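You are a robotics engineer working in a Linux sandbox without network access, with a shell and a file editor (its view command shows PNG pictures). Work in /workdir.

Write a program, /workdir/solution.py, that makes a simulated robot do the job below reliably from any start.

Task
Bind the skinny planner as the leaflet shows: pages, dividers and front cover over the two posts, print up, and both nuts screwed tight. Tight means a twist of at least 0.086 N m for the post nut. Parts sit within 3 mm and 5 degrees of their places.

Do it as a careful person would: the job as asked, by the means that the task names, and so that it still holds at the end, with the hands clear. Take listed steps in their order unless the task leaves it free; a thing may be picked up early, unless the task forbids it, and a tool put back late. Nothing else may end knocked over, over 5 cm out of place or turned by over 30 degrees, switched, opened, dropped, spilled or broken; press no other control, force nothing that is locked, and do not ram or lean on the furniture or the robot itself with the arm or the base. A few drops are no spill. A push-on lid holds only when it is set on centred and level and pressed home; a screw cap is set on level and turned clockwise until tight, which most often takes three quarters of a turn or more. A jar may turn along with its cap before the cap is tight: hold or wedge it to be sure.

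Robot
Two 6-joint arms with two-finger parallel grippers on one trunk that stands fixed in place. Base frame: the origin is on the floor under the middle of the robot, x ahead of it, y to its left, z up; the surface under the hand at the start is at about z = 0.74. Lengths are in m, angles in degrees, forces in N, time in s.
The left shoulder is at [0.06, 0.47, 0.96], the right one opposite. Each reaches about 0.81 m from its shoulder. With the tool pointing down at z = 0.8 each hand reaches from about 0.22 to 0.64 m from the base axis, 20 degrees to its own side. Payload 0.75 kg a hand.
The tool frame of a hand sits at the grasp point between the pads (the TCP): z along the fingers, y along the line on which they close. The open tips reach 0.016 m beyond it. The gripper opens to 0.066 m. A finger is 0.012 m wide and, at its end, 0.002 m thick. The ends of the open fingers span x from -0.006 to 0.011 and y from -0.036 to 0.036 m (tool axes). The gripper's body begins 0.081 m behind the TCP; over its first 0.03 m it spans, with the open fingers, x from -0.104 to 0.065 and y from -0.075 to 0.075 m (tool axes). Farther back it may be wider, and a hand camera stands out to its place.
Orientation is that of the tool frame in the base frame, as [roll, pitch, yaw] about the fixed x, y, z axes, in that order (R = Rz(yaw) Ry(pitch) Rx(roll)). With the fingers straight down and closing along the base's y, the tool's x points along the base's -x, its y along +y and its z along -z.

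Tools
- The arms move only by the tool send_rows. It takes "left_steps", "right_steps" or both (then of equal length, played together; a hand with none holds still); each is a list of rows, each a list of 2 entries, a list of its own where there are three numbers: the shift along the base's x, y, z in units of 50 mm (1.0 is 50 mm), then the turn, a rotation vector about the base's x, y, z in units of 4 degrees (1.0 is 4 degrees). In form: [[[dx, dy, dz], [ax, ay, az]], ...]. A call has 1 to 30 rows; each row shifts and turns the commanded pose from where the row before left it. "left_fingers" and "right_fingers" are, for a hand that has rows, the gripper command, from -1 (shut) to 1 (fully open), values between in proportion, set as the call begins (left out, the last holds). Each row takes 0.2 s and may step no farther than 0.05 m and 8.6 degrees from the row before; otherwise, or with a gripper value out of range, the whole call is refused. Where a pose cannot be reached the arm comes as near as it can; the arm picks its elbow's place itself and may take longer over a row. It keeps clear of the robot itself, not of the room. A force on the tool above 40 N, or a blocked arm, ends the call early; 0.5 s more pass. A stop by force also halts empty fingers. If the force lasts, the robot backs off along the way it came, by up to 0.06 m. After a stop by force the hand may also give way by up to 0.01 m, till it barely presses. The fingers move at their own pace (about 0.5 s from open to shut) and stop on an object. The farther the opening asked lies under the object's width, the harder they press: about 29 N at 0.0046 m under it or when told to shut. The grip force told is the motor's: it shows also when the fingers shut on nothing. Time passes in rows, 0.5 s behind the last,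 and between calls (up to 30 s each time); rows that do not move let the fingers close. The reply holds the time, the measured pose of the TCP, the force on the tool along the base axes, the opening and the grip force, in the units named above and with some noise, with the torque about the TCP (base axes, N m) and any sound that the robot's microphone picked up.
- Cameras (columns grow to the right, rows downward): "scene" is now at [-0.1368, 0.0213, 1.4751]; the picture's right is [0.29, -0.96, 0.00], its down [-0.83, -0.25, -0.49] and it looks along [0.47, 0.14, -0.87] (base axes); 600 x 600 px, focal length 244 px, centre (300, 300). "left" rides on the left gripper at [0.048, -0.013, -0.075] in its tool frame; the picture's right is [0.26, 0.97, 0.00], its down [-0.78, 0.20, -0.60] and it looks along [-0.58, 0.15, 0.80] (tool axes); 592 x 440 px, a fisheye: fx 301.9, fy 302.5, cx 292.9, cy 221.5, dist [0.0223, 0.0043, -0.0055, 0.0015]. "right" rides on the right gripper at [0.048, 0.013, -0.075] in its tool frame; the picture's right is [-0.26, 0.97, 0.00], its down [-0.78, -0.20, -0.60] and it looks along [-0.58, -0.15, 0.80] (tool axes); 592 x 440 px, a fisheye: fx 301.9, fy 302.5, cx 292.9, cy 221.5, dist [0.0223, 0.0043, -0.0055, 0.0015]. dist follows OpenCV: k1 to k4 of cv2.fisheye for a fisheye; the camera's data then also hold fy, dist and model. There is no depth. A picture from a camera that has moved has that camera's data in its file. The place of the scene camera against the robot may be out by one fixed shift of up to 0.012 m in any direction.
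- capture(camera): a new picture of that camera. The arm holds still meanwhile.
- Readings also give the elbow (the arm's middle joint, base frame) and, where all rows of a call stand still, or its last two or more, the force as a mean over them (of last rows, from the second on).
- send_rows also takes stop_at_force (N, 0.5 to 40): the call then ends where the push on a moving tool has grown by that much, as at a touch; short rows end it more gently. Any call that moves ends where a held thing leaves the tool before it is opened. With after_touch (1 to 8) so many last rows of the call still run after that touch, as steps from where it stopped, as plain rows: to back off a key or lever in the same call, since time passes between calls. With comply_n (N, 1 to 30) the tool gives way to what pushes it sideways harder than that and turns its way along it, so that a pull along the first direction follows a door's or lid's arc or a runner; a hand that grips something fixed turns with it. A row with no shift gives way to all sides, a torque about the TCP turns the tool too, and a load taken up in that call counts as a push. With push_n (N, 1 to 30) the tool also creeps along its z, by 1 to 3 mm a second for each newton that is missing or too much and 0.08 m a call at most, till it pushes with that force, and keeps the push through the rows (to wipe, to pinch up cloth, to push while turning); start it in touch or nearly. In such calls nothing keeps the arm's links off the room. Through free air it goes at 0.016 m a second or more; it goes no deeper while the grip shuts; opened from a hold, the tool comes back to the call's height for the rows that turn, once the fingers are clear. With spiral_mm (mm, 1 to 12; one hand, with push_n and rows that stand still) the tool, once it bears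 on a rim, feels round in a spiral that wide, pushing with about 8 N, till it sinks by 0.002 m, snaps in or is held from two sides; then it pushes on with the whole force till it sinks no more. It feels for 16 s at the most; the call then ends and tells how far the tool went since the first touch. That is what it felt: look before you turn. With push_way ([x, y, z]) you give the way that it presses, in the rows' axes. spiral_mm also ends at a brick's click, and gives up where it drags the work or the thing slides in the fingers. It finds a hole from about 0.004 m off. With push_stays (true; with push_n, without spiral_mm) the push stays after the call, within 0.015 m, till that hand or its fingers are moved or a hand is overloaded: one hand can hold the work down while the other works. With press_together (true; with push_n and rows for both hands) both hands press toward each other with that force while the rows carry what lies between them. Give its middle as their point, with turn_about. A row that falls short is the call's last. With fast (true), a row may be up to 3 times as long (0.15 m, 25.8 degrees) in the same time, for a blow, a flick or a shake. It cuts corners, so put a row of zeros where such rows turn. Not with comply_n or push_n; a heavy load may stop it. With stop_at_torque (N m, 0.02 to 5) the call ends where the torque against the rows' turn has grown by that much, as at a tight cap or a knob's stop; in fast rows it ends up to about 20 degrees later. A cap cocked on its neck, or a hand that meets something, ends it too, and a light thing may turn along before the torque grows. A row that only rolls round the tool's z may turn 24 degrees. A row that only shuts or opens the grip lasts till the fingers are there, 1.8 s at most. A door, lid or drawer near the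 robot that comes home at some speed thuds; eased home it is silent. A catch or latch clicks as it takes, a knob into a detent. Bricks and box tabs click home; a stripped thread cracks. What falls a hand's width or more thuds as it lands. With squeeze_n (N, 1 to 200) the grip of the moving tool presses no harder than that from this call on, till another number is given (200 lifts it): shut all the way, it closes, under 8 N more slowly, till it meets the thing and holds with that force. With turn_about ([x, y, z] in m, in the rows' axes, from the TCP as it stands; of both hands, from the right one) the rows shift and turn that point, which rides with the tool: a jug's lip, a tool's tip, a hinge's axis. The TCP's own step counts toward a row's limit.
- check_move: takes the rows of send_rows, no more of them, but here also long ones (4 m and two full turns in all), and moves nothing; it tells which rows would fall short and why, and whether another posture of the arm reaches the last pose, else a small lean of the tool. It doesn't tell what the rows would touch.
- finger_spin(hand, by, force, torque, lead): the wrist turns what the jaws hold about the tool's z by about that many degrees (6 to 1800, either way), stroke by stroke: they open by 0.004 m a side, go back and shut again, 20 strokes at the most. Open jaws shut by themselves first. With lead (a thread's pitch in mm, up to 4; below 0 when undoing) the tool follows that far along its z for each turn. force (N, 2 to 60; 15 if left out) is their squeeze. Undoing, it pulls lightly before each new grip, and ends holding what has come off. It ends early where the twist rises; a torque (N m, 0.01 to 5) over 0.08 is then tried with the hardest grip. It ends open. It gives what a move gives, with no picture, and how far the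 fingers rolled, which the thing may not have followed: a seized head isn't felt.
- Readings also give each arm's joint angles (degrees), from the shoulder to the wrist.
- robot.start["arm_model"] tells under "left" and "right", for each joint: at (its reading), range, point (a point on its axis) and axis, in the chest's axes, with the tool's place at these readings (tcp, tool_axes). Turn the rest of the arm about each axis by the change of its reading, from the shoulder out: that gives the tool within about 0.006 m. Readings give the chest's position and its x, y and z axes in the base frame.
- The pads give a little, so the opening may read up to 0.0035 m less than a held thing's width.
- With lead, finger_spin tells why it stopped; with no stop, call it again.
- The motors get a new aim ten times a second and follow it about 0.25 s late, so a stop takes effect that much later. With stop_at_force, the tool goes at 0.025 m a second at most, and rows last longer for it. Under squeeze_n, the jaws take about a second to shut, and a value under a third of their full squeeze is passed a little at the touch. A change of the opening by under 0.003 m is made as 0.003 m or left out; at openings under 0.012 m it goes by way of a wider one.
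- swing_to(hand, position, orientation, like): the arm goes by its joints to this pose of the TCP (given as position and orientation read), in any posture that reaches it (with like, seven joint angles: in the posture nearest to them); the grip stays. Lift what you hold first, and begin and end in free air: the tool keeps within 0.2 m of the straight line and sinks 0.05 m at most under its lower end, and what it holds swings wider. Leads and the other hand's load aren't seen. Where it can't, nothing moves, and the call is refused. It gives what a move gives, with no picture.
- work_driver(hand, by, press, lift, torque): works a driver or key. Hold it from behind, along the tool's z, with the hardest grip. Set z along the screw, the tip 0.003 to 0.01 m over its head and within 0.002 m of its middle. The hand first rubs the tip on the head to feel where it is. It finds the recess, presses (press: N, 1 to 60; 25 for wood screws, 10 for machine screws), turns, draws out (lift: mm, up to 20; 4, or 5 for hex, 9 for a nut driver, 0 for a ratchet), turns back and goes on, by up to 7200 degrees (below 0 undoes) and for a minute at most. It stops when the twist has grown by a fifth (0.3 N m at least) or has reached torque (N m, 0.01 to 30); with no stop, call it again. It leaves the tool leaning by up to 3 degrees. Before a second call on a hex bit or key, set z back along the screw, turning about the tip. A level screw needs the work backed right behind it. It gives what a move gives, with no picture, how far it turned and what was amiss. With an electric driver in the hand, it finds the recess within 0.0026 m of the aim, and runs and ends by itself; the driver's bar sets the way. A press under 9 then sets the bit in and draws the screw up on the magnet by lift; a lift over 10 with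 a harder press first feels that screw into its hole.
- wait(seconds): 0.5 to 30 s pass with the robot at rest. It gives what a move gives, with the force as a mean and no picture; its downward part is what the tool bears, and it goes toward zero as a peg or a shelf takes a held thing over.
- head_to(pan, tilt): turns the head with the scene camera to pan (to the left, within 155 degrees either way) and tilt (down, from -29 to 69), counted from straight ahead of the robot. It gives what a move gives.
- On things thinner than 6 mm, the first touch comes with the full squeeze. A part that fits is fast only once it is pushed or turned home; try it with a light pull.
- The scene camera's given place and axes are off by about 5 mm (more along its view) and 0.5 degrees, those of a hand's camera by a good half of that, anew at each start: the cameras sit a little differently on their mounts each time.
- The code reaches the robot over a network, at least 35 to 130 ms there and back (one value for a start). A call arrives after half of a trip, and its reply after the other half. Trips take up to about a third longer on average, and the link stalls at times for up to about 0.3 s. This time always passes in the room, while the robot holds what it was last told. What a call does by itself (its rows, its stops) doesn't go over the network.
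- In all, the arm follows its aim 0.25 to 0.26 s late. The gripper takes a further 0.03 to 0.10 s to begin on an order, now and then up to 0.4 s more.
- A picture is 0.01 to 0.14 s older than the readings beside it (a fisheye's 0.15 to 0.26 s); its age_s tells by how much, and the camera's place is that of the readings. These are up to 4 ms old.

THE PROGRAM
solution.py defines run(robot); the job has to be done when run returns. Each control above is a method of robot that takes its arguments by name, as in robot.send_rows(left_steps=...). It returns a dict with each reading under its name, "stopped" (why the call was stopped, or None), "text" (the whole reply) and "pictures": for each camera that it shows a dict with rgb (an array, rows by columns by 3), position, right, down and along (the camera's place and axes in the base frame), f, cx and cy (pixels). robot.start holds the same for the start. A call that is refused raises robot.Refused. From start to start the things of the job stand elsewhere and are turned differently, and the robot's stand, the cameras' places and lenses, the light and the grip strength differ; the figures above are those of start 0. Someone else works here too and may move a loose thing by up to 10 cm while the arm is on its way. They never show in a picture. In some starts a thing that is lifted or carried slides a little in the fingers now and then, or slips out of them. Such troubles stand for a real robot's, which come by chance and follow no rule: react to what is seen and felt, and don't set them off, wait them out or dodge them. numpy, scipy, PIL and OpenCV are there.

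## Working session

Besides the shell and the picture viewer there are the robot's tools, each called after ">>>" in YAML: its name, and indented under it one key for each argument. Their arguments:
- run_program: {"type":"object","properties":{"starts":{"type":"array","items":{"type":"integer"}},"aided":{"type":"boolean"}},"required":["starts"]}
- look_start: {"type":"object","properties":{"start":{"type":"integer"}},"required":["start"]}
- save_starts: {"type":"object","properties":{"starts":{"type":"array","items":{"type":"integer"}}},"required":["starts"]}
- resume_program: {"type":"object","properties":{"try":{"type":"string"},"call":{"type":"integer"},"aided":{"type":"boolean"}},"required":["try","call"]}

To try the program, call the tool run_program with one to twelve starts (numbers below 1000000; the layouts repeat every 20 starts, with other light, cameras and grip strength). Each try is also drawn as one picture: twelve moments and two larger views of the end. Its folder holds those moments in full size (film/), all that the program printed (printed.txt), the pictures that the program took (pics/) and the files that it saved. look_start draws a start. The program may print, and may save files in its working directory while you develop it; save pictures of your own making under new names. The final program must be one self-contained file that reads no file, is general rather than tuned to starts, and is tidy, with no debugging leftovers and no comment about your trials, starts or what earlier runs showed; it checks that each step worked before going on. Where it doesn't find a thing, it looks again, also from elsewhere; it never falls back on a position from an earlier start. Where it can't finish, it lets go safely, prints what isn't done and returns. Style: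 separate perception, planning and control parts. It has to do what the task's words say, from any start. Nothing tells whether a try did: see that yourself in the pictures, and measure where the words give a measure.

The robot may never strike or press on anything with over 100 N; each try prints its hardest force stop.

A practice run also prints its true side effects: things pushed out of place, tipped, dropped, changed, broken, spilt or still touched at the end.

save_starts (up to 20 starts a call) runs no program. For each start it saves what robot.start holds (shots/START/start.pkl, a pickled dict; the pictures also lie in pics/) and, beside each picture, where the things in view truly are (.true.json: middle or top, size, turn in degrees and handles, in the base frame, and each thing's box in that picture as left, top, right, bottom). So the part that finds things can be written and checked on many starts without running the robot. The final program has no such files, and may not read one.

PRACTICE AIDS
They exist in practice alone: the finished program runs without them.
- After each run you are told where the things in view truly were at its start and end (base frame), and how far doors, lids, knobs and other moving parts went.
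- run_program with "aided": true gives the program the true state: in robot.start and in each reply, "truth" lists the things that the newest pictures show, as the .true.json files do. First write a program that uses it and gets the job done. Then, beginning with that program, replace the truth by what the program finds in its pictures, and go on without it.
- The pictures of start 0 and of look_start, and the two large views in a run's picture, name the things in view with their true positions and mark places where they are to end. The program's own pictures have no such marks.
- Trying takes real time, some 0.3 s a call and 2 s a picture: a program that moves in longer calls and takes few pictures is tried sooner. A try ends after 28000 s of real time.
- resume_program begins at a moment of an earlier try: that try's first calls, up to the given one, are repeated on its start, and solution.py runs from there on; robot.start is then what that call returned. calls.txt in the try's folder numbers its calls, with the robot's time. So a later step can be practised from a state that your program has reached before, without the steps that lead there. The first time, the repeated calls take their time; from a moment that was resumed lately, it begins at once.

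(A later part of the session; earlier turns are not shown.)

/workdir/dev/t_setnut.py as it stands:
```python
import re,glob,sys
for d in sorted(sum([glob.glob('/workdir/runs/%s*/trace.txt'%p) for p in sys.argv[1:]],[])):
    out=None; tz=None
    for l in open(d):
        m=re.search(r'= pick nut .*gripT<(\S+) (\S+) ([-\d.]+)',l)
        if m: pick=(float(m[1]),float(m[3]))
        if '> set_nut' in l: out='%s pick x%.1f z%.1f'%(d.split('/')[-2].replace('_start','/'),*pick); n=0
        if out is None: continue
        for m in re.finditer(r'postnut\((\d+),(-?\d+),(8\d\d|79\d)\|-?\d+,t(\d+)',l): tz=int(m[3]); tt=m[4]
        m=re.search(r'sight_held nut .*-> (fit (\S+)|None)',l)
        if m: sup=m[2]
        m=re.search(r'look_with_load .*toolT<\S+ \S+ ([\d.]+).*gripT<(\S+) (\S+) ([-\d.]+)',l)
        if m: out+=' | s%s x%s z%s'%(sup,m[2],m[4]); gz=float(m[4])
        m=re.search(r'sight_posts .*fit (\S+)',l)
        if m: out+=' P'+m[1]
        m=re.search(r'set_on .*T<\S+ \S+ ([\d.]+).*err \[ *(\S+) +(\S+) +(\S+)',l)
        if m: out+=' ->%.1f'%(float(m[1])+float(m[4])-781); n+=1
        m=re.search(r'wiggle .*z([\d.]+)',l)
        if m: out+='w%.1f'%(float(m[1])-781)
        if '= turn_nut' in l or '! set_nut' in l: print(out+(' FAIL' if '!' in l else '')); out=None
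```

```bash
cd /workdir && cat src/g_plan.py
```

```text
# ======================================================================================
# Planning: what lies where, and the ways to move it
# ======================================================================================

class Bench:
    """What is known to be on the table: loose parts, trays, and the planner, by its top sheet's pose."""

    def __init__(self):
        self.places = {part: [] for part in [*LEAFLET_ORDER, NUT]}
        self.trays = []
        self.planner = None
        self.bound = [BACK_COVER]
        self.thread_left = {}
        self.turned_nut = None
        self.nut_top = np.array([0, 0, 1.0])

    @property
    def top(self):
        return self.bound[-1]

    @property
    def stack_z(self):
        return TABLE_Z + sum(part.thickness for part in self.bound)

    def usual_height(self, part):
        if part is self.top:
            return self.stack_z
        return (TRAY_FLOOR_Z if part is NUT else RAIL_Z) + part.thickness

    def bind(self, part, place):
        self.bound.append(part)
        self.places[part] = []
        self.planner = levelled(place, self.stack_z)

    def note_planner(self, place):
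        """Notes the planner's pose. What it has turned along with a nut is still left of that nut's thread."""
        if self.turned_nut is not None:
            self.thread_left[self.turned_nut] += wrapped(yaw_of(self.planner) - yaw_of(place))
        self.planner, self.turned_nut = levelled(place, self.stack_z), None

    def is_reversed(self, part, place):
        """Whether the part is a nut, whose ends look alike, and is known to be the other way round than its pose."""
        return part is NUT and self.nut_top @ place[:3, 2] < -0.3

    def note_relay(self, part, leg):
        if part is NUT:
            self.nut_top = leg.end[:3, 2] * (-1 if self.is_reversed(part, leg.start) else 1)

    def note_tray(self, tray):
        self.trays = [other for other in self.trays if apart(other, tray) > 0.2] + [tray]

    def room_before_leaflet(self, x):
        """How far x is on this side of the leaflet, which stands behind the trays."""
        return np.mean([tray[0, 3] for tray in self.trays] or [0.39]) + 0.17 - x

    def is_before_leaflet(self, place):
        """Whether a place can be a part's, and not that of its picture on the leaflet."""
        return self.room_before_leaflet(place[0, 3]) > 0

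    def posts(self):
        return [at_height(self.planner @ shift(*post), POST_TOP_Z) for post in POSTS]

    def is_at_post(self, nut):
        """Whether what looks like a loose nut is more likely a post, or the nut on it."""
        return any(apart(nut, end) < (25 if post in self.thread_left else 10) * MM
                   for post, end in enumerate(self.posts()))

    def hangs_on_posts(self, part, place):
        """Whether a sheet is in line with the planner and lower than if it lay on the posts' ends."""
        is_in_line = is_near(levelled(place, self.stack_z), self.planner, 4 * MM, 4 * DEG)
        return is_in_line and carry(place, POSTS)[:, 2].max() - part.thickness < POST_TOP_Z - 1 * MM

    def is_propped(self, sheet):
        """Whether a sheet stands behind the planner's spine and leans on the posts, too steeply to be taken."""
        return tilt_of(sheet) > 33 * DEG and (inverse(self.planner) @ sheet)[1, 3] > POSTS[0, 1]

    def is_on_sheet(self, points):
        """Whether any of the points lies over a loose sheet."""
        return any((np.abs(carry(inverse(sheet), points)[:, :2]) < [70 * MM, 32 * MM]).all(1).any()
                   for part in LEAFLET_ORDER for sheet in self.places[part])

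    def solids(self):
        """Everything on the table as boxes: the pose of the top face, its length and its width."""
        for tray, (x, y, length, width, z) in product(self.trays, TRAY_BOXES):
            yield at_height(tray @ shift(x * MM, y * MM), z), length * MM, width * MM
        for part, places in self.places.items():
            for place in places:
                yield levelled(place) if part is NUT else place, part.length, part.width
        yield self.planner, self.top.length, self.top.width
        for post in self.posts():
            yield post, 2 * HOLE_RADIUS, 2 * HOLE_RADIUS

    def ground(self, points, margin=0.0):
        """The height of the highest thing within `margin` of each point."""
        heights = np.full(len(points), TABLE_Z)
        for face, length, width in self.solids():
            tops = face[2, 3] - (points[:, :2] - face[:2, 3]) @ face[:2, 2] / face[2, 2]
            local = (np.c_[points[:, :2], tops] - face[:3, 3]) @ face[:3, :2]
            inside = (np.abs(local) < np.array([length, width]) / 2 + margin).all(1)
            heights[inside] = np.maximum(heights, tops)[inside]
        return heights

    def headroom(self, tool, part):
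        """How far the fingertips stay above the ground while they close on a part or leave it."""
        tips = [carry(tool, finger_ends(opening)) for opening in np.linspace(part.width, opening_for(part), 3)]
        return (np.tile(tips[0][:, 2], 3) - self.ground(np.vstack(tips), 3 * MM)).min()

    def bears(self, tool, opening):
        """Whether the ground would stop the fingertips before the tool got there."""
        tips = carry(tool, finger_ends(opening))
        return (tips[:, 2] < self.ground(tips)).any()

    def landing(self, part, place):
        """A level pose on the highest thing under the part."""
        points = NUT.underside(place) if part is NUT else carry(place, part.footprint)
        return levelled(place, self.ground(points).max() + part.thickness)

    def resting_pose(self, part, place):
        """How the part would lie if it were put down there; None where it wouldn't lie still and clear."""
        place = levelled(place)
        points = NUT.underside(place) if part is NUT else carry(place, part.footprint)
        for others, clearance in ((self.places[NUT], 25 * MM), ([self.planner], 80 * MM)):
            if any(np.linalg.norm(points[:, :2] - other[:2, 3], axis=1).min() < clearance for other in others):
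                return None
        if self.is_on_sheet(points[np.abs(carry(inverse(place), points)[:, 0]) < 8 * MM]):
            return None
        heights = self.ground(points)
        if part is NUT:
            is_flat = self.ground(points, 13 * MM).max() - heights.min() < 1 * MM
            return at_height(place, heights.max() + NUT.thickness) if is_flat else None
        terms = np.c_[np.ones(len(points)), part.footprint[:, :2]]
        planes = np.array([linprog([1, x * MM, y * MM], -terms, -heights, bounds=(None, None)).x
                           for x, y in ((8, 0), (-8, 8), (-8, -8))])
        z, slope_x, slope_y = planes.mean(0)
        if np.ptp(terms @ planes.T, axis=1).max() > 1.5 * MM or np.hypot(slope_x, slope_y) > 0.22:
            return None
        return at_height(place, z) @ tipped(slope_y, -slope_x) @ shift(z=part.thickness)

    def relay_spots(self, part):
        """Places where a part can wait for its next grip: a nut between the arms, a sheet at the trays."""
        if part is NUT:
            spots = [shift(x * MM, y * MM) for x, y in product(range(245, 400, 30), range(-120, 121, 30))]
            spots.sort(key=lambda spot: np.hypot(spot[0, 3], abs(spot[1, 3]) + 0.55))
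        else:
            along = [(-72, 74), (-72, 86), (-110, 175), (-70, 175), (-30, 175)]
            across = [(-90, 100), (-90, 114), (15, 43), (-185, 100)]
            spots = [flat_pose(x * MM, side * y * MM, 0, yaw) for places, yaw in ((along, 0), (across, np.pi / 2))
                     for (x, y), side in product(places, (1, -1))]
            spots = [tray @ spot @ end for tray, spot, end in product(self.trays, TRAY_SLOTS + spots, ENDS)]
        spots = [self.resting_pose(part, spot) for spot in spots]
        return [spot for spot in spots if spot is not None][:12 if part is NUT else None]


TRAVEL_Z = 0.816
NEAREST_FINGER_X = 0.212
NEAREST_POST_X = 0.27
LEANS = np.arange(-30, 31, 7.5) * DEG
BEARINGS = np.arange(0, 360, 30) * DEG
RELAY_COST = 2.5


def lifted(tool):
    """The pose above, at which the hand and its load pass over everything."""
    return at_height(tool, max(tool[2, 3], TRAVEL_Z + 40 * MM * np.sin(tilt_of(tool @ DOWN))))


def opening_for(part):
    return min(part.width + 36 * MM, FULL_OPENING)


def full_depth(part):
    """How far the fingertips should reach below a part's top."""
    return (8 if part in (NUT, FRONT_COVER) else 10) * MM


def grip_at(part, hold, depth):
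    """The tool's pose in the part's frame."""
    middle = part.thickness / 2
    return shift(z=-middle) @ hold @ shift(z=TIP_DEPTH + middle - depth) @ DOWN


def free_depth(bench, part, place, hold):
    """The depth of grip that the ground round the part leaves room for."""
    tool = place @ grip_at(part, hold, full_depth(part))
    lack = (1.5 if part is NUT else 0.5) * MM - bench.headroom(tool, part)
    return full_depth(part) - max(0, lack) / -tool[2, 2]


def holds(part, leans):
    """The ways to hold a part, each with its cost: upright and by the middle is best."""
    if part is NUT:
        return [(abs(lean) / (10 * DEG), tipped(0, lean) @ shift(1.5 * MM)) for lean in leans]
    return [(abs(lean) / (10 * DEG) + abs(slide) / 10, shift(slide * MM) @ end @ tipped(0, lean))
            for lean, slide, end in product(leans, (0, -20, 20, -36, 36), ENDS)]


def stances(part, place):
    """The poses that a part at this place may be taken to have: a nut is round and has two like ends."""
    if part is not NUT:
        return [place]
    if is_on_side(place):
        return [place @ flip for flip in NUT_FLIPS]
    return [flat_pose(*place[:3, 3], yaw) for yaw in BEARINGS]


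def strain(model, tool):
    """How awkward a low pose of the tool and the pose above it are; infinite if they won't do."""
    too_near = carry(tool, finger_ends(FULL_OPENING))[:, 0].min() < NEAREST_FINGER_X
    body = carry(tool, HAND_BODY)
    leans_too_far = body[:, 0].max() > tool[0, 3] + 135 * MM or body[:, 2].min() < RAIL_Z
    low = None if too_near or leans_too_far else model.reach(tool)
    high = None if low is None else model.reach(lifted(tool))
    if high is None or abs(high[5] - low[5]) > np.pi:
        return np.inf
    leeway = min(model.leeway(low), model.leeway(high)) / DEG
    return max(0, 10 / leeway - 1) + 0.1 * abs(low[5]) if leeway > 2 else np.inf


@dataclass
class Leg:
    """One arm's way of taking a part from one place to another, or of dragging it there."""
    cost: float
    arm: object
    hold: np.ndarray
    start: np.ndarray
    end: np.ndarray
    onward: "Leg" = None
    is_drag: bool = False


def plan_legs(bench, arm, part, place, ends, leans, enough):
    """The cheapest few ways for an arm to take the part from its place to one of the ends."""
    legs = []
    for cost, hold in sorted(holds(part, leans), key=lambda option: option[0]):
        if len(legs) >= enough and cost > legs[enough - 1].cost:
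            break
        grip = grip_at(part, hold, full_depth(part))
        starts = [(strain(arm.model, start @ grip), start) for start in stances(part, place)]
        starts = [(effort, start) for effort, start in starts if effort < np.inf]
        if not starts:
            continue
        end_effort, end = min(((strain(arm.model, end @ grip), end) for end in ends), key=lambda pair: pair[0])
        for effort, start in starts if end_effort < np.inf else []:
            depth = free_depth(bench, part, start, hold)
            open_tip_drop = (opening_for(part) - part.width) / 2 * abs(start[2, 1])
            if depth > open_tip_drop:
                drawbacks = (full_depth(part) - depth) / (2 * MM) + 2 * RELAY_COST * bench.is_reversed(part, start)
                legs.append(Leg(cost + effort + end_effort + drawbacks, arm, hold, start, end))
        legs.sort(key=lambda leg: leg.cost)
    return legs[:enough]


def plan_route(bench, builder, arms, part, place, goal, visited):
    """Yields first legs of the part's way to its goal, best first: straight there or by a new relay.

    A nut that doesn't stand on its underside is taken at one slant and let go at another, from which
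    it tips over: from its top onto its side, and from its side onto its end.
    """
    def last_legs(start, enough):
        return plan_legs(bench, builder, part, start, [goal], [0] if part is NUT else LEANS, enough)

    must_tip = part is NUT and is_on_side(place) or bench.is_reversed(part, place)
    legs = [] if must_tip else last_legs(place, 4)
    yield from (leg for leg in legs if leg.cost < RELAY_COST)
    legs = [leg for leg in legs if leg.cost >= RELAY_COST]
    for spot in bench.relay_spots(part):
        ends, leans, avoided = stances(part, spot), LEANS, [place, *visited]
        if must_tip:
            lean, slant, rise = (60, 30, 3) if is_on_side(place) else (30, 66, 1.5)
            ends = [end @ shift(z=rise * MM) @ tipped(0, way * DEG) for end, way in product(ends, (-slant, slant))]
            leans, avoided = (-lean * DEG, lean * DEG), []
        if all(apart(spot, other) > 30 * MM for other in avoided):
            for onward, arm in product(last_legs(spot, 1), arms):
                for leg in plan_legs(bench, arm, part, place, ends, leans, 3 if part is NUT else 1):
                    legs.append(replace(leg, cost=leg.cost + RELAY_COST + onward.cost, onward=onward))
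    yield from sorted(legs, key=lambda leg: leg.cost)


def plan_drags(bench, arms, part, place, downhill):
    """Yields ways to draw a sheet downhill and onto open ground, with the fingertips on its lower half."""
    def obstruction(end):
        points, descent = carry(end, part.footprint), (end - place)[:2, 3] @ downhill
        overshoot = max(0, -bench.room_before_leaflet(points[:, 0].max()))
        return bench.ground(points, 10 * MM).mean() + overshoot - descent / 2

    end = min((shift(*turn([0, 0, yaw])[:, 0] * 45 * MM) @ place for yaw in BEARINGS), key=obstruction)
    spot = shift(y=np.clip(50 * downhill @ place[:2, 1], -14, 14) * MM)
    legs = []
    for arm, yaw in product(arms, BEARINGS):
        hold = spot @ pose(place[:3, :3].T @ turn([0, 0, yaw])) @ shift(3 * MM)
        cost = sum(strain(arm.model, stop @ grip_at(part, hold, 0)) for stop in (place, end))
        legs += [Leg(cost, arm, hold, place, end, is_drag=True)] if cost < np.inf else []
    yield from sorted(legs, key=lambda leg: leg.cost)


def nut_goal(model, post, roll=133 * DEG):
    """The nut's pose on top of a post, turned so that the wrist is rolled back for a stroke."""
    for yaw in (0, np.pi):
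        place = flat_pose(*post[:2, 3], POST_TOP_Z + NUT.thickness, yaw)
        angles = model.reach(place @ DOWN)
        if angles is not None:
            return place @ flat_pose(0, 0, 0, roll - angles[5])
    return place


@dataclass
class Stroke:
    """One turn of the wrist with a nut: how far, in what steps, to what twist (N m) and under what press (N).

    The press keeps the planner from turning along. It goes through the nut, or through the
    fingertips where they bear on the cover, which leaves the whole grip for the twist.
    """
    angle: float
    step: float
    torque: float
    press: float
    bears_on_cover: bool = False


CATCH_THREAD = Stroke(270 * DEG, 22.5 * DEG, 0.06, 10)
RUN_DOWN = Stroke(334 * DEG, 22.5 * DEG, 0.06, 12)
SNUG_UP = Stroke(54 * DEG, 6 * DEG, 0.15, 16, bears_on_cover=True)
FEEL_FOR_END = replace(SNUG_UP, angle=30 * DEG, step=3 * DEG, torque=0.11)
FULL_TWIST = replace(FEEL_FOR_END, torque=0.4)
STROKE_DEPTH = 6 * MM
STROKE_GRIP = grip_at(NUT, shift(1.5 * MM), STROKE_DEPTH)
STROKE_LEEWAY = (2.2 * MM, 3 * MM, 2 * MM)


def stroke_stance(model, planner, post, stroke):
    """A seated nut's pose, turned as a stroke begins. Fingertips find the cover on either side along its spine."""
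    end = planner @ shift(*POSTS[post])
    if not stroke.bears_on_cover:
        return at_height(nut_goal(model, end, stroke.angle / 2), NUT_SEAT_Z)
    places = [at_height(end @ flat_pose(0, 0, 0, yaw * DEG + stroke.angle / 2), NUT_SEAT_Z) for yaw in (90, -90)]
    return min(places, key=lambda place: strain(model, place @ STROKE_GRIP))
```

```bash
cd /workdir && cat src/e_sight.py src/i_find.py
```

```text
WORK_AREA = (0.12, 0.62, -0.45, 0.85)
SHEET_SPREAD = [5 * MM] * 3 + [2 * DEG] * 3
SHEET_REACHES, NUT_REACHES = (12, 8, 5, 3, 2, 2), (6, 4, 3, 2, 2)
SURE, PLAUSIBLE = 0.8, 0.55


def area_round(place, reach):
    x, y = place[:2, 3]
    return x - reach, x + reach, y - reach, y + reach


def seen_at_height(picture, place, z):
    """The pose slid along its line of sight to the height z."""
    sight = (place - picture.pose)[:3, 3]
    return shift(*sight * (z - place[2, 3]) / sight[2]) @ place


def white_balance(picture):
    """The gains for red, green and blue that give the table its own hue in a view from afar."""
    image, shown = top_view(picture, TABLE_Z, WORK_AREA, 5 * MM)
    colours, table = image[shown], np.array(TABLE_COLOUR, float)
    for width in (0.5, 0.3, 0.15, 0.1, 0.1):
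        distances = np.linalg.norm((contrast_features(colours) - contrast_features(table)) * [0.4, 1, 1], axis=1)
        table = np.average(colours, 0, np.exp(-0.5 * (distances / width) ** 2) + 1e-9)
    gains = TABLE_COLOUR / table
    return np.clip(gains / gains.mean(), 0.75, 1.3)


def colour_misses(picture, colour):
    """How far a seen colour is from each sheet's own, under the exposure and glare that suit it best."""
    exposures, glares = np.array(list(product(np.geomspace(0.4, 2.5, 40), (0, 20, 40)))).T
    own = np.array([sheet.colour for sheet in LEAFLET_ORDER])[:, None]
    shades = contrast_features(np.minimum((own + glares[:, None]) * exposures[:, None], picture.ceiling))
    misses = np.linalg.norm(shades - contrast_features(colour), axis=2)
    return np.hypot(misses, 0.2 * np.log(exposures)).min(1)


def has_colour(picture, part, place):
    """Whether both halves of a plain sheet are about as near its colour as to another sheet's."""
    for side in (-1, 1) if part.is_plain else ():
        grid = [(x, side * y, 0) for x, y in product(range(-52, 53, 4), (10, 16, 22))]
        pixels = picture.pixels_of(carry(place, np.array([grid]) * MM))
        colours = picture.sample(pixels)[picture.shows(pixels)]
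        if len(colours) > 10:
            darker = colours[colours.sum(1) <= np.percentile(colours.sum(1), 70)]
            misses = colour_misses(picture, np.median(darker, 0))
            if misses[LEAFLET_ORDER.index(part)] > 1.3 * misses.min():
                return False
    return True


def both_ends(*places):
    return [place @ end for place, end in product(places, ENDS)]


def sheet_candidates(picture, part, z, area, pitch, count):
    """Likely level poses of a sheet, best first; each may be turned end for end."""
    yaws = np.arange(0, 180 if part.is_plain else 360, 10) * DEG
    places = search(picture, part, z, area, pitch, yaws, 12)
    return [place for place in places if has_colour(picture, part, place)][:count]


def fit_lying(picture, part, place, spread, reaches):
    """Fits a sheet either way round. A poor fit may have caught some of the edges alone, so it's slid about."""
    fit = best_fit(picture, part.edges, both_ends(place), spread, reaches)
    across = [] if part.is_plain else [shift(y=y * MM) for y in (-14, 14, 40)]
    for slides in (across, [shift(x * MM) for x in range(-27, 28, 9)]):
        if slides and fit.support < SURE:
            slid = best_fit(picture, part.edges, both_ends(*[fit.place @ slide for slide in slides]), spread, reaches)
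            fit = max(fit, slid, key=lambda fit: fit.support)
    return fit


def could_lie(part, place):
    """Whether a sheet's lowest corner is somewhere between the table and the posts' ends."""
    return TABLE_Z - 10 * MM < part.underside(place)[:, 2].min() < POST_TOP_Z + 10 * MM


def fit_leaning(picture, part, place, reaches):
    """Fits a sheet that looks as if it lay about there, but may lean and lie higher or lower."""
    leans = [tipped(x * DEG, y * DEG) for x, y in product(range(-45, 46, 15), (-12, 0, 12))]
    starts = [seen_at_height(picture, place, z) @ lean for lean, z in product(leans, (0.746, 0.758, 0.770, 0.782))]
    for survivors in (6, 1):
        fits = [fit_edges(picture, part.edges, start, [6 * MM] * 3 + [8 * DEG] * 3, reaches) for start in starts]
        fits = sorted(fits, key=lambda fit: (not could_lie(part, fit.place), -fit.support))[:survivors]
        starts = both_ends(*[fit.place @ shift(x * MM) for fit in fits for x in (-8, 0, 8)])
    return fits[0]


def spot_sheets(picture, part, z, area, enough, may_lean=False):
    """Where a picture taken from afar shows the sheet, likeliest first."""
    spread, reaches = [8 * MM, 8 * MM, 5 * MM, 1 * DEG, 1 * DEG, 5 * DEG], (5, 3, 2, 2)
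    candidates = sheet_candidates(picture, part, z, area, 3 * MM, 4)
    fits = [fit_lying(picture, part, place, spread, reaches) for place in candidates]
    if may_lean and all(fit.support < SURE for fit in fits):
        fits += [fit_leaning(picture, part, place, reaches) for place in candidates[:2]]
    places = []
    for fit in sorted(fits, key=lambda fit: -fit.support):
        place = levelled(seen_at_height(picture, fit.place, z))
        if fit.support > enough and all(apart(place, other) > 20 * MM for other in places):
            places.append(place)
    return places


def sight_sheet(picture, part, guess):
    """Measures a sheet that lies near the guess in a close picture, level or leaning; or None."""
    def measured(place):
        return fit_lying(picture, part, place, SHEET_SPREAD, SHEET_REACHES)

    def attempts():
        yield measured(guess)
        candidates = sheet_candidates(picture, part, guess[2, 3], area_round(guess, 0.17), 2.5 * MM, 3)
        yield from map(measured, candidates)
        leaning = (fit_leaning(picture, part, place, SHEET_REACHES) for place in [guess, *candidates[:2]])
        yield from (fit for fit in leaning if fit.support > SURE)

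    fits = []
    for fit in attempts():
        if fit.support > PLAUSIBLE and could_lie(part, fit.place) and has_colour(picture, part, fit.place):
            fits.append(fit)
            if fit.support > SURE:
                break
    return measured(max(fits, key=lambda fit: fit.support).place) if fits else None


def fit_level(picture, edges, places):
    """Fits something that is known to lie level and at the height of the places."""
    spread = [3 * MM, 3 * MM, 0.5 * MM, 0.3 * DEG, 0.3 * DEG, 3 * DEG]
    starts = [shift(x * MM, y * MM) @ place for place in places for x, y in product((0, -2, 2, -4, 4), repeat=2)]
    return best_fit(picture, edges, starts, spread, (4, 3, 2, 2))


def sight_stack(picture, top, known):
    """Measures the top sheet of the planner, which may have been slid since it was known; or None."""
    fit = fit_level(picture, top.edges, [known])
    if fit.support < SURE:
        spread = [6 * MM, 6 * MM, 0.7 * MM, 0.4 * DEG, 0.4 * DEG, 4 * DEG]
        for place in [known, *sheet_candidates(picture, top, known[2, 3], area_round(known, 0.17), 2.5 * MM, 4)]:
            place = levelled(fit_lying(picture, top, place, spread, SHEET_REACHES).place, known[2, 3])
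            moved = fit_level(picture, top.edges, [place])
            is_likely = moved.support > SURE or is_near(place, known, 30 * MM, 20 * DEG)
            is_end_for_end = is_near(place @ ENDS[1], known, 8 * MM, 8 * DEG)
            if is_likely and not is_end_for_end and moved.support > fit.support + 0.1:
                fit = moved
    return fit if fit.support > PLAUSIBLE else None


def sight_round_post(picture, top, known, post):
    """Measures the planner from close by a post, about which it may have swung."""
    edges = top.edges[np.linalg.norm(top.edges[:, POINT] - post, axis=1) < 60 * MM]
    swings = [known @ shift(*post) @ flat_pose(0, 0, 0, yaw * DEG) @ shift(*-post) for yaw in (0, -5, -10, 5, -20)]
    fit = fit_level(picture, edges, swings[:1])
    return fit if fit.support > SURE else fit_level(picture, edges, swings)


def sight_held(picture, part, guess):
    """Measures a part in the fingers, where it may have slid since it was at the guess; or None."""
    if part is NUT:
        slides = [shift(z=z * MM) for z in (-2, -4, -6)]
        spread, reaches, enough = [1 * MM, 1 * MM, 0.5 * MM, 1e-3, 1e-3, 1e-4], NUT_REACHES, 0.3
    else:
        leans = [tipped(x * DEG, y * DEG) for x, y in ((0, 0), (0, -7), (0, 7), (-9, 0), (9, 0))]
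        slides = [shift(x * MM, 0, z * MM) @ lean for x, z, lean in product((-7, 0, 7), (0, -6), leans)]
        spread, reaches, enough = [3 * MM] * 3 + [3 * DEG] * 3, SHEET_REACHES, PLAUSIBLE
    fit = fit_edges(picture, part.edges, guess, spread, reaches)
    if fit.support < SURE:
        slid = best_fit(picture, part.edges, [guess @ slide for slide in slides], spread, reaches)
        fit = slid if slid.support > fit.support + 0.05 else fit
    return fit if fit.support > enough else None


def sight_posts(picture, top, posts):
    """Measures posts that stand in the holes of the top sheet; the fit is level with their ends."""
    eye = carry(inverse(top), picture.pose[:3, 3])
    edges = np.vstack([post_edges(post, eye) for post in posts])
    starts = [top @ shift(x * MM, y * MM) for x, y in ((0, 0), (0.6, 0), (-0.6, 0), (0, 0.6), (0, -0.6))]
    spread = [1 * MM, 1 * MM, 0.05 * MM, 1e-4, 1e-4, 1 * DEG if len(posts) > 1 else 1e-4]
    return best_fit(picture, edges, starts, spread, (3, 2, 2))


def ring_candidates(picture, z, area, pitch, feature, bands, sides, count):
    """Level poses of spots where a feature of the colour is greater in one band of radii than in the other.

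    Of twelve sides, the given number with the least contrast count. The best spots come first.
    """
    image, shown = top_view(picture, z, area, pitch)
    values = feature(*np.moveaxis(np.maximum(image, 0) + 10, -1, 0))
    x, y = np.meshgrid(*[np.arange(-int(15 * MM / pitch), int(15 * MM / pitch) + 1) * pitch / MM] * 2)
    radius, sector = np.hypot(x, y), np.floor(np.arctan2(y, x) / (30 * DEG)) % 12
    contrasts = []
    for k in range(12):
        ring, beside = ((sector == k) & (low < radius) & (radius < high) for low, high in bands)
        contrasts.append(under(values, (ring / ring.sum() - beside / beside.sum()).astype(np.float32)))
    scores = np.sort(contrasts, 0)[:sides].mean(0) * cv2.erode(shown.astype(np.uint8), (radius < 5).astype(np.uint8))
    return [flat_pose(x, y, z, 0) for row, column, x, y in peaks(scores, area, pitch, 15 * MM, count)
            if scores[row, column] > 0.25]


def brass_spots(picture, z, area, pitch, sides):
    bands = (2.5, 6.5), (10, 15)
    return ring_candidates(picture, z, area, pitch, lambda red, _, blue: np.log(red / blue), bands, sides, 6)


def spot_nuts(picture, z, area):
    """Where a picture taken from afar shows nuts, likeliest first."""
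    return brass_spots(picture, z, area, 1.2 * MM, 2)


def fit_upright_nut(picture, spot):
    starts = [seen_at_height(picture, spot, spot[2, 3] + rise * MM) for rise in (0, -7, 7)]
    spread = [3 * MM] * 3 + [1e-3, 1e-3, 1e-4]
    return best_fit(picture, np.vstack([NUT.edges, NUT_BORE]), starts, spread, NUT_REACHES)


def stripes_at(picture, spot):
    """How plainly the picture shows parallel stripes round a spot, from 0 to 1, and their direction."""
    image, _ = top_view(picture, spot[2, 3], area_round(spot, 3.1 * MM), 0.25 * MM)
    slope_x, slope_y = np.gradient(np.log(np.maximum(image[..., 0], 0) + 10))
    doubled = ((slope_x + 1j * slope_y) ** 2) / np.sqrt(slope_x ** 2 + slope_y ** 2 + 1e-6)
    return abs(doubled.sum()) / (np.abs(doubled).sum() + 1e-6), np.angle(-doubled.sum()) / 2


def fit_nuts_on_side(picture, spots):
    """Yields fits of nuts that lie on their sides at the spots, which shows by their knurls."""
    red, _, blue = np.moveaxis(np.maximum(picture.image, 0) + 10, -1, 0)
    brass = copy(picture)
    brass.image = np.dstack([100 * np.clip(np.log(red / blue), 0.4, 0.9)] * 3)
    for spot in spots:
        plainness, yaw = stripes_at(picture, spot)
        if plainness > 0.4:
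            middle = seen_at_height(picture, spot, spot[2, 3] - 3 * MM) @ flat_pose(0, 0, 0, yaw)
            place = middle @ tipped(0, np.pi / 2) @ shift(z=NUT.thickness / 2)
            edges = nut_side_edges(carry(inverse(place), picture.pose[:3, 3]))
            starts = [place @ shift(0, y * MM, z * MM) for y, z in product((0, -1, 1, -2, 2), (0, -1, 1))]
            yield best_fit(brass, edges, starts, [2 * MM] * 3 + [2 * DEG, 1e-3, 1e-4], NUT_REACHES[1:])


def sight_nuts(picture, guess, reach):
    """Measures the nuts within `reach` of the guess in a close picture, nearest first and turned like it.

    A nut that glints has no colour, but it still has its dark bore.
    """
    z, area = guess[2, 3], area_round(guess, reach + 15 * MM)
    bores = ring_candidates(picture, z, area, 0.6 * MM, lambda red, *_: np.log(red), ((3.5, 6.5), (0.5, 2.2)), 2, 5)
    upright = [fit_upright_nut(picture, spot) for spot in bores + brass_spots(picture, z, area, 0.6 * MM, 6)]
    on_side = fit_nuts_on_side(picture, brass_spots(picture, z, area, 0.6 * MM, 2))
    places = []
    for fit in [*on_side, *sorted(upright, key=lambda fit: -fit.support)]:
        is_as_guessed = is_on_side(guess) and is_on_side(fit.place) and apart(fit.place, guess) < 25 * MM
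        enough = 0.35 if is_as_guessed else PLAUSIBLE
        if fit.support > enough and all(apart(fit.place, other) > 12 * MM for other in places):
            flipped = min((fit.place @ flip for flip in NUT_FLIPS), key=lambda place: turn_between(place, guess))
            places.append(flipped if is_on_side(flipped) else flat_pose(*fit.place[:3, 3], yaw_of(guess)))
    return sorted(places, key=lambda place: apart(place, guess))


def shows_nut(picture, place):
    """Whether the top face of a nut at this place would have the colour or the glint of brass."""
    pixels = picture.pixels_of(carry(place, [circle_edges(0, 0, 5, count=24)[:, POINT]]))
    red, _, blue = np.maximum(picture.sample(pixels)[picture.shows(pixels)], 0).T
    brass = np.maximum(np.log((red + 10) / (blue + 10)), (red - 130) / 100)
    return len(brass) > 6 and np.percentile(brass, 30) > 0.7


def sight_nut_face(picture, guess):
    """The pose of a nut's top face that is close to the guess; the guess where the picture doesn't tell."""
    starts = [guess @ shift(x * MM, y * MM) for x, y in ((0, 0), (1, 0), (-1, 0), (0, 1), (0, -1))]
    fit = best_fit(picture, NUT_FACE, starts, [1 * MM] * 3 + [1e-4] * 3, (4, 3, 2, 2))
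    return seen_at_height(picture, fit.place, guess[2, 3]) if fit.support > 0.5 else guess


def spot_tray(picture, guesses):
    """The pose of a tray that lies near one of the guesses; or None. It's slid about till all sides fit."""
    spread, reaches = [5 * MM, 5 * MM, 1 * MM, 0.3 * DEG, 0.3 * DEG, 3 * DEG], (8, 5, 3, 2)
    fit = best_fit(picture, TRAY_EDGES, [at_height(guess, TRAY_RIM_Z) for guess in guesses], spread, reaches)
    for x, y in ((0, 1), (1, 0), (0, 1)):
        slid = [levelled(fit.place @ shift(x * way, y * way), TRAY_RIM_Z) for way in np.arange(-56, 57, 7) * MM]
        fit = best_fit(picture, TRAY_EDGES, slid, spread, reaches)
    return levelled(fit.place, TRAY_RIM_Z) if fit.support > 0.7 else None
# ======================================================================================
# Control: finding things with both arms
# ======================================================================================

class Crew:
    """The two arms, of which one works while the other is parked, and what they have seen."""
    OVERVIEW_Z = 1.02
    SWEEP = [shift(x, y) for x, y in product((0.34, 0.46), (0.25, 0.0, 0.5, -0.25, 0.7))]
    CALIBRATION_VIEWS = [(0, 0, 0.84, 0), (0.02, 0.03, 0.816, 70), (0.02, -0.03, 0.816, -70), (0.03, 0, 0.816, 0)]

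    def __init__(self, robot):
        self.robot = robot
        self.arms = [Arm(robot, hand) for hand in ("left", "right")]
        self.scene_gains = white_balance(Picture(robot.start["pictures"]["scene"]))
        self.at_work = list(self.arms)
        self.arm = None
        self.bench = Bench()

    def park(self, but=None):
        for arm in [arm for arm in self.at_work if arm is not but]:
            arm.travel(flat_pose(0.27, 0.85 * arm.chain.shoulder[1, 3], 0.97, 0) @ DOWN)
            self.at_work.remove(arm)

    def use(self, arm):
        self.park(but=arm)
        self.arm, self.at_work = arm, [arm]
        return arm

    def look_from(self, view, arm=None):
        """A picture with the tool at a pose, by the nearer arm if none is given; None if it's out of reach."""
        arm = arm or min(self.arms, key=lambda arm: apart(view, arm.chain.shoulder))
        if strain(arm.model, view) == np.inf or not self.use(arm).accepts(lifted(arm.tool), view):
            return None
        arm.travel(view)
        return arm.look(learn_mount=not arm.model.landmarks)

    def overview(self, centre):
        return self.look_from(flat_pose(max(centre[0, 3] - 0.085, 0.26), centre[1, 3], self.OVERVIEW_Z, 0) @ DOWN)

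    def spot(self, picture, part, area):
        """Places where a picture from afar seems to show the part, other than those known."""
        bench = self.bench
        if part is NUT:
            places = [place for place in spot_nuts(picture, bench.usual_height(NUT), area)
                      if not bench.is_at_post(place) and all(apart(place, nut) > 20 * MM for nut in bench.places[NUT])]
        else:
            places = spot_sheets(picture, part, bench.usual_height(part), area, PLAUSIBLE, part is not bench.top)
        return list(filter(bench.is_before_leaflet, places))

    def note_tray(self, picture, guesses):
        """Notes a tray near one of the guesses, and tells whether the picture shows one."""
        tray = spot_tray(picture, guesses)
        if tray is not None:
            self.bench.note_tray(tray)
        return tray is not None

    def survey(self, centre):
        """Notes the sheets that lie round a place, their tray and the nut in it."""
        picture, bench, area = self.overview(centre), self.bench, area_round(centre, 0.24)
        if picture is None:
            return
        for part in LEAFLET_ORDER:
            if not bench.places[part] and part not in bench.bound:
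                bench.places[part] = spot_sheets(picture, part, bench.usual_height(part), area, SURE)[:1]
        sheets = [place for part in LEAFLET_ORDER for place in bench.places[part] if apart(place, centre) < 0.2]
        if self.note_tray(picture, [sheet @ inverse(slot) for sheet, slot in product([centre, *sheets], TRAY_SLOTS)]):
            bench.places[NUT] += [place for place in self.spot(picture, NUT, area)
                                  if bench.ground(place[None, :3, 3], 3 * MM)[0] == TRAY_FLOOR_Z][:1]

    def learn_from(self, picture, fit, z):
        """Lets the arm learn from a sheet that lies level at a known height; gives the sheet's pose."""
        arm = self.arm
        if not arm.model.landmarks or tilt_of(fit.place) > 1.5 * DEG or abs(fit.place[2, 3] - z) > 3 * MM:
            return fit.place
        landmark = Landmark(levelled(fit.place, z), z)
        arm.model.learn(landmark, arm.angles, fit)
        picture.pose = arm.model.camera(arm.angles)
        return landmark.place

    def measure(self, picture, part, guess):
        """The pose of a part near the guess in a close picture; or None."""
        bench = self.bench
        if part is not NUT:
            fit = sight_sheet(picture, part, guess)
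            if fit is None or not bench.is_before_leaflet(fit.place):
                return None
            if part is bench.top and (fit.support < SURE or bench.is_on_sheet(fit.place[None, :3, 3])):
                return None
            return self.learn_from(picture, fit, bench.usual_height(part))
        for place in sight_nuts(picture, guess, 0.11):
            if bench.is_before_leaflet(place) and not bench.is_at_post(place):
                z = bench.ground(place[None, :3, 3])[0] + (NUT.width / 2 if is_on_side(place) else NUT.thickness)
                return seen_at_height(picture, place, z) if place[2, 3] < z + 5 * MM else place
        return None

    def inspect(self, part, guess):
        picture = self.look_from(flat_pose(np.clip(guess[0, 3] + 0.01, 0.25, 0.46), guess[1, 3], 0.84, 0) @ DOWN)
        return None if picture is None else self.measure(picture, part, guess)

    def look_round(self, part, centre):
        """Yields the places of a part that an overview hints at and a close look bears out."""
        picture = self.overview(centre)
        if picture is None:
            return
        for known in [tray for tray in self.bench.trays if apart(tray, centre) < 0.17]:
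            self.note_tray(picture, [known @ flat_pose(0, 0, 0, yaw * DEG) for yaw in (0, -5, 5, -10, 10)])
        for guess in self.spot(picture, part, area_round(centre, 0.2))[:2]:
            place = self.inspect(part, guess)
            if place is not None:
                yield place

    def hunt(self, part):
        """Yields the places of a part that may be anywhere, beginning with the head camera's hints."""
        self.park()
        scene = take_picture(self.robot, "scene", self.scene_gains)
        for centre in self.spot(scene, part, WORK_AREA)[:2] + self.SWEEP:
            yield from self.look_round(part, centre)

    def find(self, part):
        for place in self.hunt(part):
            return levelled(place, self.bench.usual_height(part))
        raise Setback(f"the {part.name} can't be found")

    def calibrate(self, part):
        """Finds a sheet and learns the errors of the arm next to it from several views; gives its pose."""
        place = self.find(part)
        arm, landmark = self.arm, Landmark(place, place[2, 3])
        for x, y, z, yaw in self.CALIBRATION_VIEWS:
            view = at_height(shift(x, y) @ flat_pose(*landmark.place[:3, 3], yaw * DEG), z) @ DOWN
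            if strain(arm.model, view) < np.inf and arm.accepts(view):
                arm.travel(view)
                fit = sight_sheet(arm.look(learn_mount=True), part, landmark.place)
                if fit is not None:
                    arm.model.learn(landmark, arm.angles, fit)
        if len(landmark.sightings) < 2 or arm.model.worst_miss(landmark) > 1.5 * MM:
            arm.model.forget(landmark)
            raise Setback(f"the views of the {part.name} don't agree")
        return landmark.place
```

```bash
cd /workdir && python dev/t_depth.py 027 | tail -80; python dev/t_setnut.py 027 | tail -40
```

```text
note pages 10 z [ 4.4  4.7  5.8  7.6 12.5] z-pick [-0.7 -0.3 -0.2  0.6  6.3] set_ons [0 9 0 1]
    027/542 lean 0.0 pz 6.3 z 6.0 n 3 True ['0.98', '0.98', '0.99']
teal divider 13 z [ 2.3  5.3  6.4  8.3 12.8] z-pick [-3.6 -1.4 -0.6  0.2  0.3] set_ons [ 1 12]
    027/568 lean 0.0 pz 7.3 z 6.7 n 1 False ['0.74']
    027/575 lean 0.0 pz 7.8 z 6.4 n 1 False ['0.76']
    027/579 lean 0.0 pz 8.6 z 8.3 n 0 False ['0.95']
week pages 11 z [3.7 4.3 5.  5.8 6. ] z-pick [-1.4 -1.2 -0.5 -0.2  0. ] set_ons [ 0 11]
    027/568 lean 0.0 pz 5.0 z 5.0 n 1 False ['0.84']
orange divider 10 z [1.7 2.  3.4 6.7 8.8] z-pick [-2.9 -2.1 -0.9 -0.2  0. ] set_ons [ 0 10]
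month pages 10 z [ 4.5  5.2  6.4  8.1 12.5] z-pick [-0.9 -0.8 -0.5  0.4  5.7] set_ons [ 0 10]
front cover 12 z [4.8 6.3 6.8 8.8 9.3] z-pick [-3.3 -2.  -1.  -0.1  0.1] set_ons [ 0 11  1]
    027/541 lean -7.5 pz 8.1 z 4.8 n 1 True ['0.56']
    027/542 lean -15.0 pz 8.9 z 6.8 n 1 True [None, '0.88']
    027/556 lean 22.5 pz 6.9 z 6.3 n 1 True ['0.78']
    027/575 lean -7.5 pz 7.8 z 6.9 n 1 False ['0.67']
    027/575 lean -7.5 pz 7.1 z 6.8 n 1 False ['0.62']
027/542 pick x2.6 z7.9 | s0.82 x1.9 z7.8 P1.00 ->7.9
027/542 pick x1.6 z8.0 | s0.86 x0.7 z8.0 P0.80 ->7.9
027/550 pick x0.7 z8.3 | s0.92 x-0.2 z7.9 P1.00 ->8.0
027/550 pick x1.2 z8.3 | s0.94 x0.6 z8.2 P0.76 ->7.3
027/556 pick x0.4 z8.0 | s0.53 x0.1 z7.9 P0.56 ->8.5
027/556 pick x1.1 z8.9 | s0.89 x0.2 z8.9 P1.00 ->9.6
027/561 pick x0.6 z7.8 | s0.71 x0.6 z7.8 P1.00 ->10.3w5.5
027/564 pick x2.1 z7.9 | s0.97 x0.8 z9.8 P0.80 ->8.3
027/564 pick x0.7 z7.2 | s0.63 x-0.5 z7.1 P1.00 ->7.4
027/568 pick x1.0 z7.6 | s0.97 x-0.8 z7.3 P0.60 ->5.9
027/572 pick x1.3 z8.4 | s0.97 x0.3 z8.5 P0.60 ->7.6
027/572 pick x1.7 z7.8 | sNone x1.7 z7.8 P0.56 ->16.0w15.8 | sNone x1.7 z7.8 P0.72 ->15.9w15.8 | sNone x1.7 z7.8 P0.60 ->16.0w15.9 | sNone x1.7 z7.8 P0.64 ->15.9w15.8 | sNone x1.7 z7.8 P0.80 ->5.7
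027/572 pick x1.6 z8.5 | s0.91 x1.4 z8.6 P0.64 ->11.1w8.1
027/575 pick x1.8 z8.5 | sNone x1.8 z8.5 P0.76 ->10.5w9.9
027/579 pick x1.4 z7.8 | s0.71 x0.1 z7.6 P0.64 ->11.7w8.3
027/579 pick x0.7 z7.6 | s1.00 x-0.2 z7.6 P1.00 ->7.2
```

```bash
cd /workdir && cat dev/tv.sh; for s in 568 575; do echo == $s; grep -n -i -B6 "askew" runs/027_start$s/trace.txt | cut -c1-210 | head -50; done
```

```text
#!/bin/bash
# tv.sh RUN from to : compact trace view
sed -n "${2:-1},${3:-9999}p" /workdir/runs/$1/trace.txt | sed -e 's/ F\[[^]]*\]//; s/ c[0-9]* */ /; s/|0\.0 0\.0 /|/g; s/|-0\.0 -*0\.0 /|/g; s/|0\.0 -0\.0 /|/g; s/ -> None//; s/  */ /g; s/hold<0.0 0.0 0.0|0.0>/hold0/' | cut -c1-${4:-200}
== 568
99- 267.0 c169  p56      TRUE backcove(343,262,757|18,t0) notepage(344,262,745|18,t0) tealtab(351,263,771|16,t15)
100- 267.0 c170  p57      = sight_held teal divider <348.8 266.0 771.4|0.6 0.5 17.3> -> fit 0.95 <348.9 266.2 774.1|14.0 0.4 16.8>  
101- 267.0 c170  p57      = look_with_load  -> . toolT<350.8 266.8 778.1|0.2 0.2 17.3> w52.7 F[-1.2, 2.7, 3.8] gripT<1.9 1.1 3.8|-13.8 -0.0 0.5> 
102- 270.7 c173  p58      TRUE tealtab(315,327,824|17,t1)
103- 270.7 c174  p59      = sight_held teal divider <311.1 330.0 825.4|0.0 -1.3 17.4> -> fit 0.91 <311.0 330.1 825.4|0.3 -1.2 17.4>  
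104- 270.7 c174  p59      = look_with_load  -> . toolT<312.5 331.6 829.3|-13.9 -1.3 17.9> w52.7 F[7.4, -4.6, -3.4] gripT<2.0 1.0 3.8|-14.1 -0.1 0.6> 
105: 270.7 c174  p59    ! thread_sheet Setback the teal divider sits askew between the fingers
106: 270.7 c174  p59  ! bind_sheet Setback the teal divider sits askew between the fingers
107: 270.7 c174  p59  PRINT Setback: the teal divider sits askew between the fingers.
--
146- 351.9 c229  p73      TRUE backcove(337,264,757|18,t0) notepage(338,263,745|18,t0) tealtab(343,265,749|18,t0) weekpage(336,264,770|17,t16)
147- 351.9 c230  p74      = sight_held week pages <339.2 267.8 771.9|0.8 0.9 18.5> -> fit 0.99 <339.5 267.7 773.2|15.0 0.7 17.7>  
148- 351.9 c230  p74      = look_with_load  -> . toolT<338.5 267.7 776.9|1.0 0.7 18.0> w53.4 F[1.3, 0.0, 2.1] gripT<-1.0 1.2 3.5|-14.0 0.0 0.2> 
149- 356.0 c233  p75      TRUE weekpage(303,327,822|18,t1)
150- 356.0 c234  p76      = sight_held week pages <305.0 331.7 824.7|0.0 -1.0 18.7> -> fit 0.93 <305.0 331.7 824.7|0.5 -0.9 18.8>  
151- 356.0 c234  p76      = look_with_load  -> . toolT<303.6 332.5 828.2|-14.0 -0.9 18.9> w53.3 F[6.2, -3.7, -2.6] gripT<-1.0 1.3 3.5|-14.4 -0.1 0.2> 
152: 356.0 c234  p76    ! thread_sheet Setback the week pages sits askew between the fingers
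153: 356.0 c234  p76  ! bind_sheet Setback the week pages sits askew between the fingers
154: 356.0 c234  p76  PRINT Setback: the week pages sits askew between the fingers.
== 575
100- 275.1 c163  p51      TRUE backcove(362,223,757|-3,t0) notepage(362,222,745|-2,t0) tealtab(375,221,772|-3,t13)
101- 275.1 c163  p51      = sight_held teal divider <364.3 225.8 772.4|0.3 0.5 -3.5> -> fit 0.98 <367.6 225.8 773.9|13.0 0.1 -3.3>  
102- 275.1 c163  p51      = look_with_load  -> . toolT<365.1 225.1 778.9|-1.0 -0.0 176.7> w53.0 F[0.8, 0.6, 4.5] gripT<-2.5 0.3 5.0|12.0 0.0 -179.9> 
103- 278.6 c166  p52      TRUE tealtab(387,146,814|-4,t1)
104- 278.6 c166  p52      = sight_held teal divider <381.0 150.9 815.8|0.4 0.1 -3.7> -> fit 0.90 <381.1 150.9 815.9|0.8 -0.2 -3.7>  
105- 278.6 c166  p52      = look_with_load  -> . toolT<378.6 151.4 820.8|11.6 -0.0 176.4> w53.0 F[-5.4, 5.3, 1.6] gripT<-2.5 0.3 4.9|12.4 -0.3 -179.9> 
106: 278.6 c166  p52    ! thread_sheet Setback the teal divider sits askew between the fingers
107: 278.6 c166  p52  ! bind_sheet Setback the teal divider sits askew between the fingers
108: 278.6 c166  p52  PRINT Setback: the teal divider sits askew between the fingers.
--
214- 532.0 c317  p81      TRUE strifron(360,222,775|-2,t4)
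215- 532.0 c318  p82      = sight_held front cover <358.2 226.5 778.0|-0.3 -0.5 -2.3> -> fit 1.00 <358.9 226.4 776.3|4.3 -0.1 -2.1>  
216- 532.0 c318  p82      = look_with_load  -> . toolT<356.0 227.0 784.9|-0.0 -7.5 -2.0> w55.0 F[-0.3, -0.6, 10.4] gripT<-2.9 1.1 8.5|-4.3 -7.4 0.6> 
217- 535.5 c321  p83      TRUE backcove(357,225,757|-2,t0) notepage(357,224,745|-1,t0) tealtab(363,225,749|-2,t0) weekpage(358,224,753|-2,t0) orantab(363,224,757|-1,t0) strifron(342,299,810|-2,t1)
218- 535.5 c322  p84      = sight_held front cover <339.3 303.2 812.0|-0.1 -0.3 -1.5> -> fit 0.96 <339.3 303.2 812.1|0.1 -0.7 -1.5>  
219- 535.5 c322  p84      = look_with_load  -> . toolT<336.4 304.4 820.5|-4.4 -7.7 -0.8> w55.0 F[5.6, -3.8, -3.5] gripT<-2.9 1.2 8.4|-4.5 -7.1 0.7> 
220: 535.5 c322  p84    ! thread_sheet Setback the front cover sits askew between the fingers
221: 535.5 c322  p84  ! bind_sheet Setback the front cover sits askew between the fingers
222: 535.5 c322  p84  PRINT Setback: the front cover sits askew between the fingers.
--
237- 612.6 c359  p89      TRUE montpage(355,224,761|-2,t0) strifron(357,224,773|-2,t9)
238- 612.6 c359  p89      = sight_held front cover <355.6 227.6 774.8|-0.4 -0.3 -1.6> -> fit 1.00 <355.9 227.7 775.0|9.3 -0.1 -2.3>  
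239- 612.6 c359  p89      = look_with_load  -> . toolT<354.7 228.1 781.5|-0.6 -7.5 -1.6> w53.9 F[-0.2, 1.4, 8.4] gripT<-1.2 1.4 6.4|-9.9 -7.2 1.8> 
240- 616.2 c362  p90      TRUE backcove(354,225,757|-1,t0) notepage(354,224,745|-1,t0) tealtab(360,225,749|-1,t0) weekpage(354,224,753|-1,t0) orantab(360,225,757|-1,t0) strifron(338,299,817|-2,t1)
241- 616.2 c363  p91      = sight_held front cover <335.9 303.0 819.2|-0.5 -0.9 -1.9> -> fit 1.00 <335.8 303.0 819.2|-0.3 -0.9 -2.0>  
242- 616.2 c363  p91      = look_with_load  -> . toolT<334.6 304.5 825.6|-10.4 -8.1 -0.0> w53.9 F[6.9, -4.6, -4.3] gripT<-1.2 1.4 6.4|-10.1 -7.2 1.9> 
243: 616.2 c363  p91    ! thread_sheet Setback the front cover sits askew between the fingers
244: 616.2 c363  p91  ! bind_sheet Setback the front cover sits askew between the fingers
245: 616.2 c363  p91  PRINT Setback: the front cover sits askew between the fingers.
```

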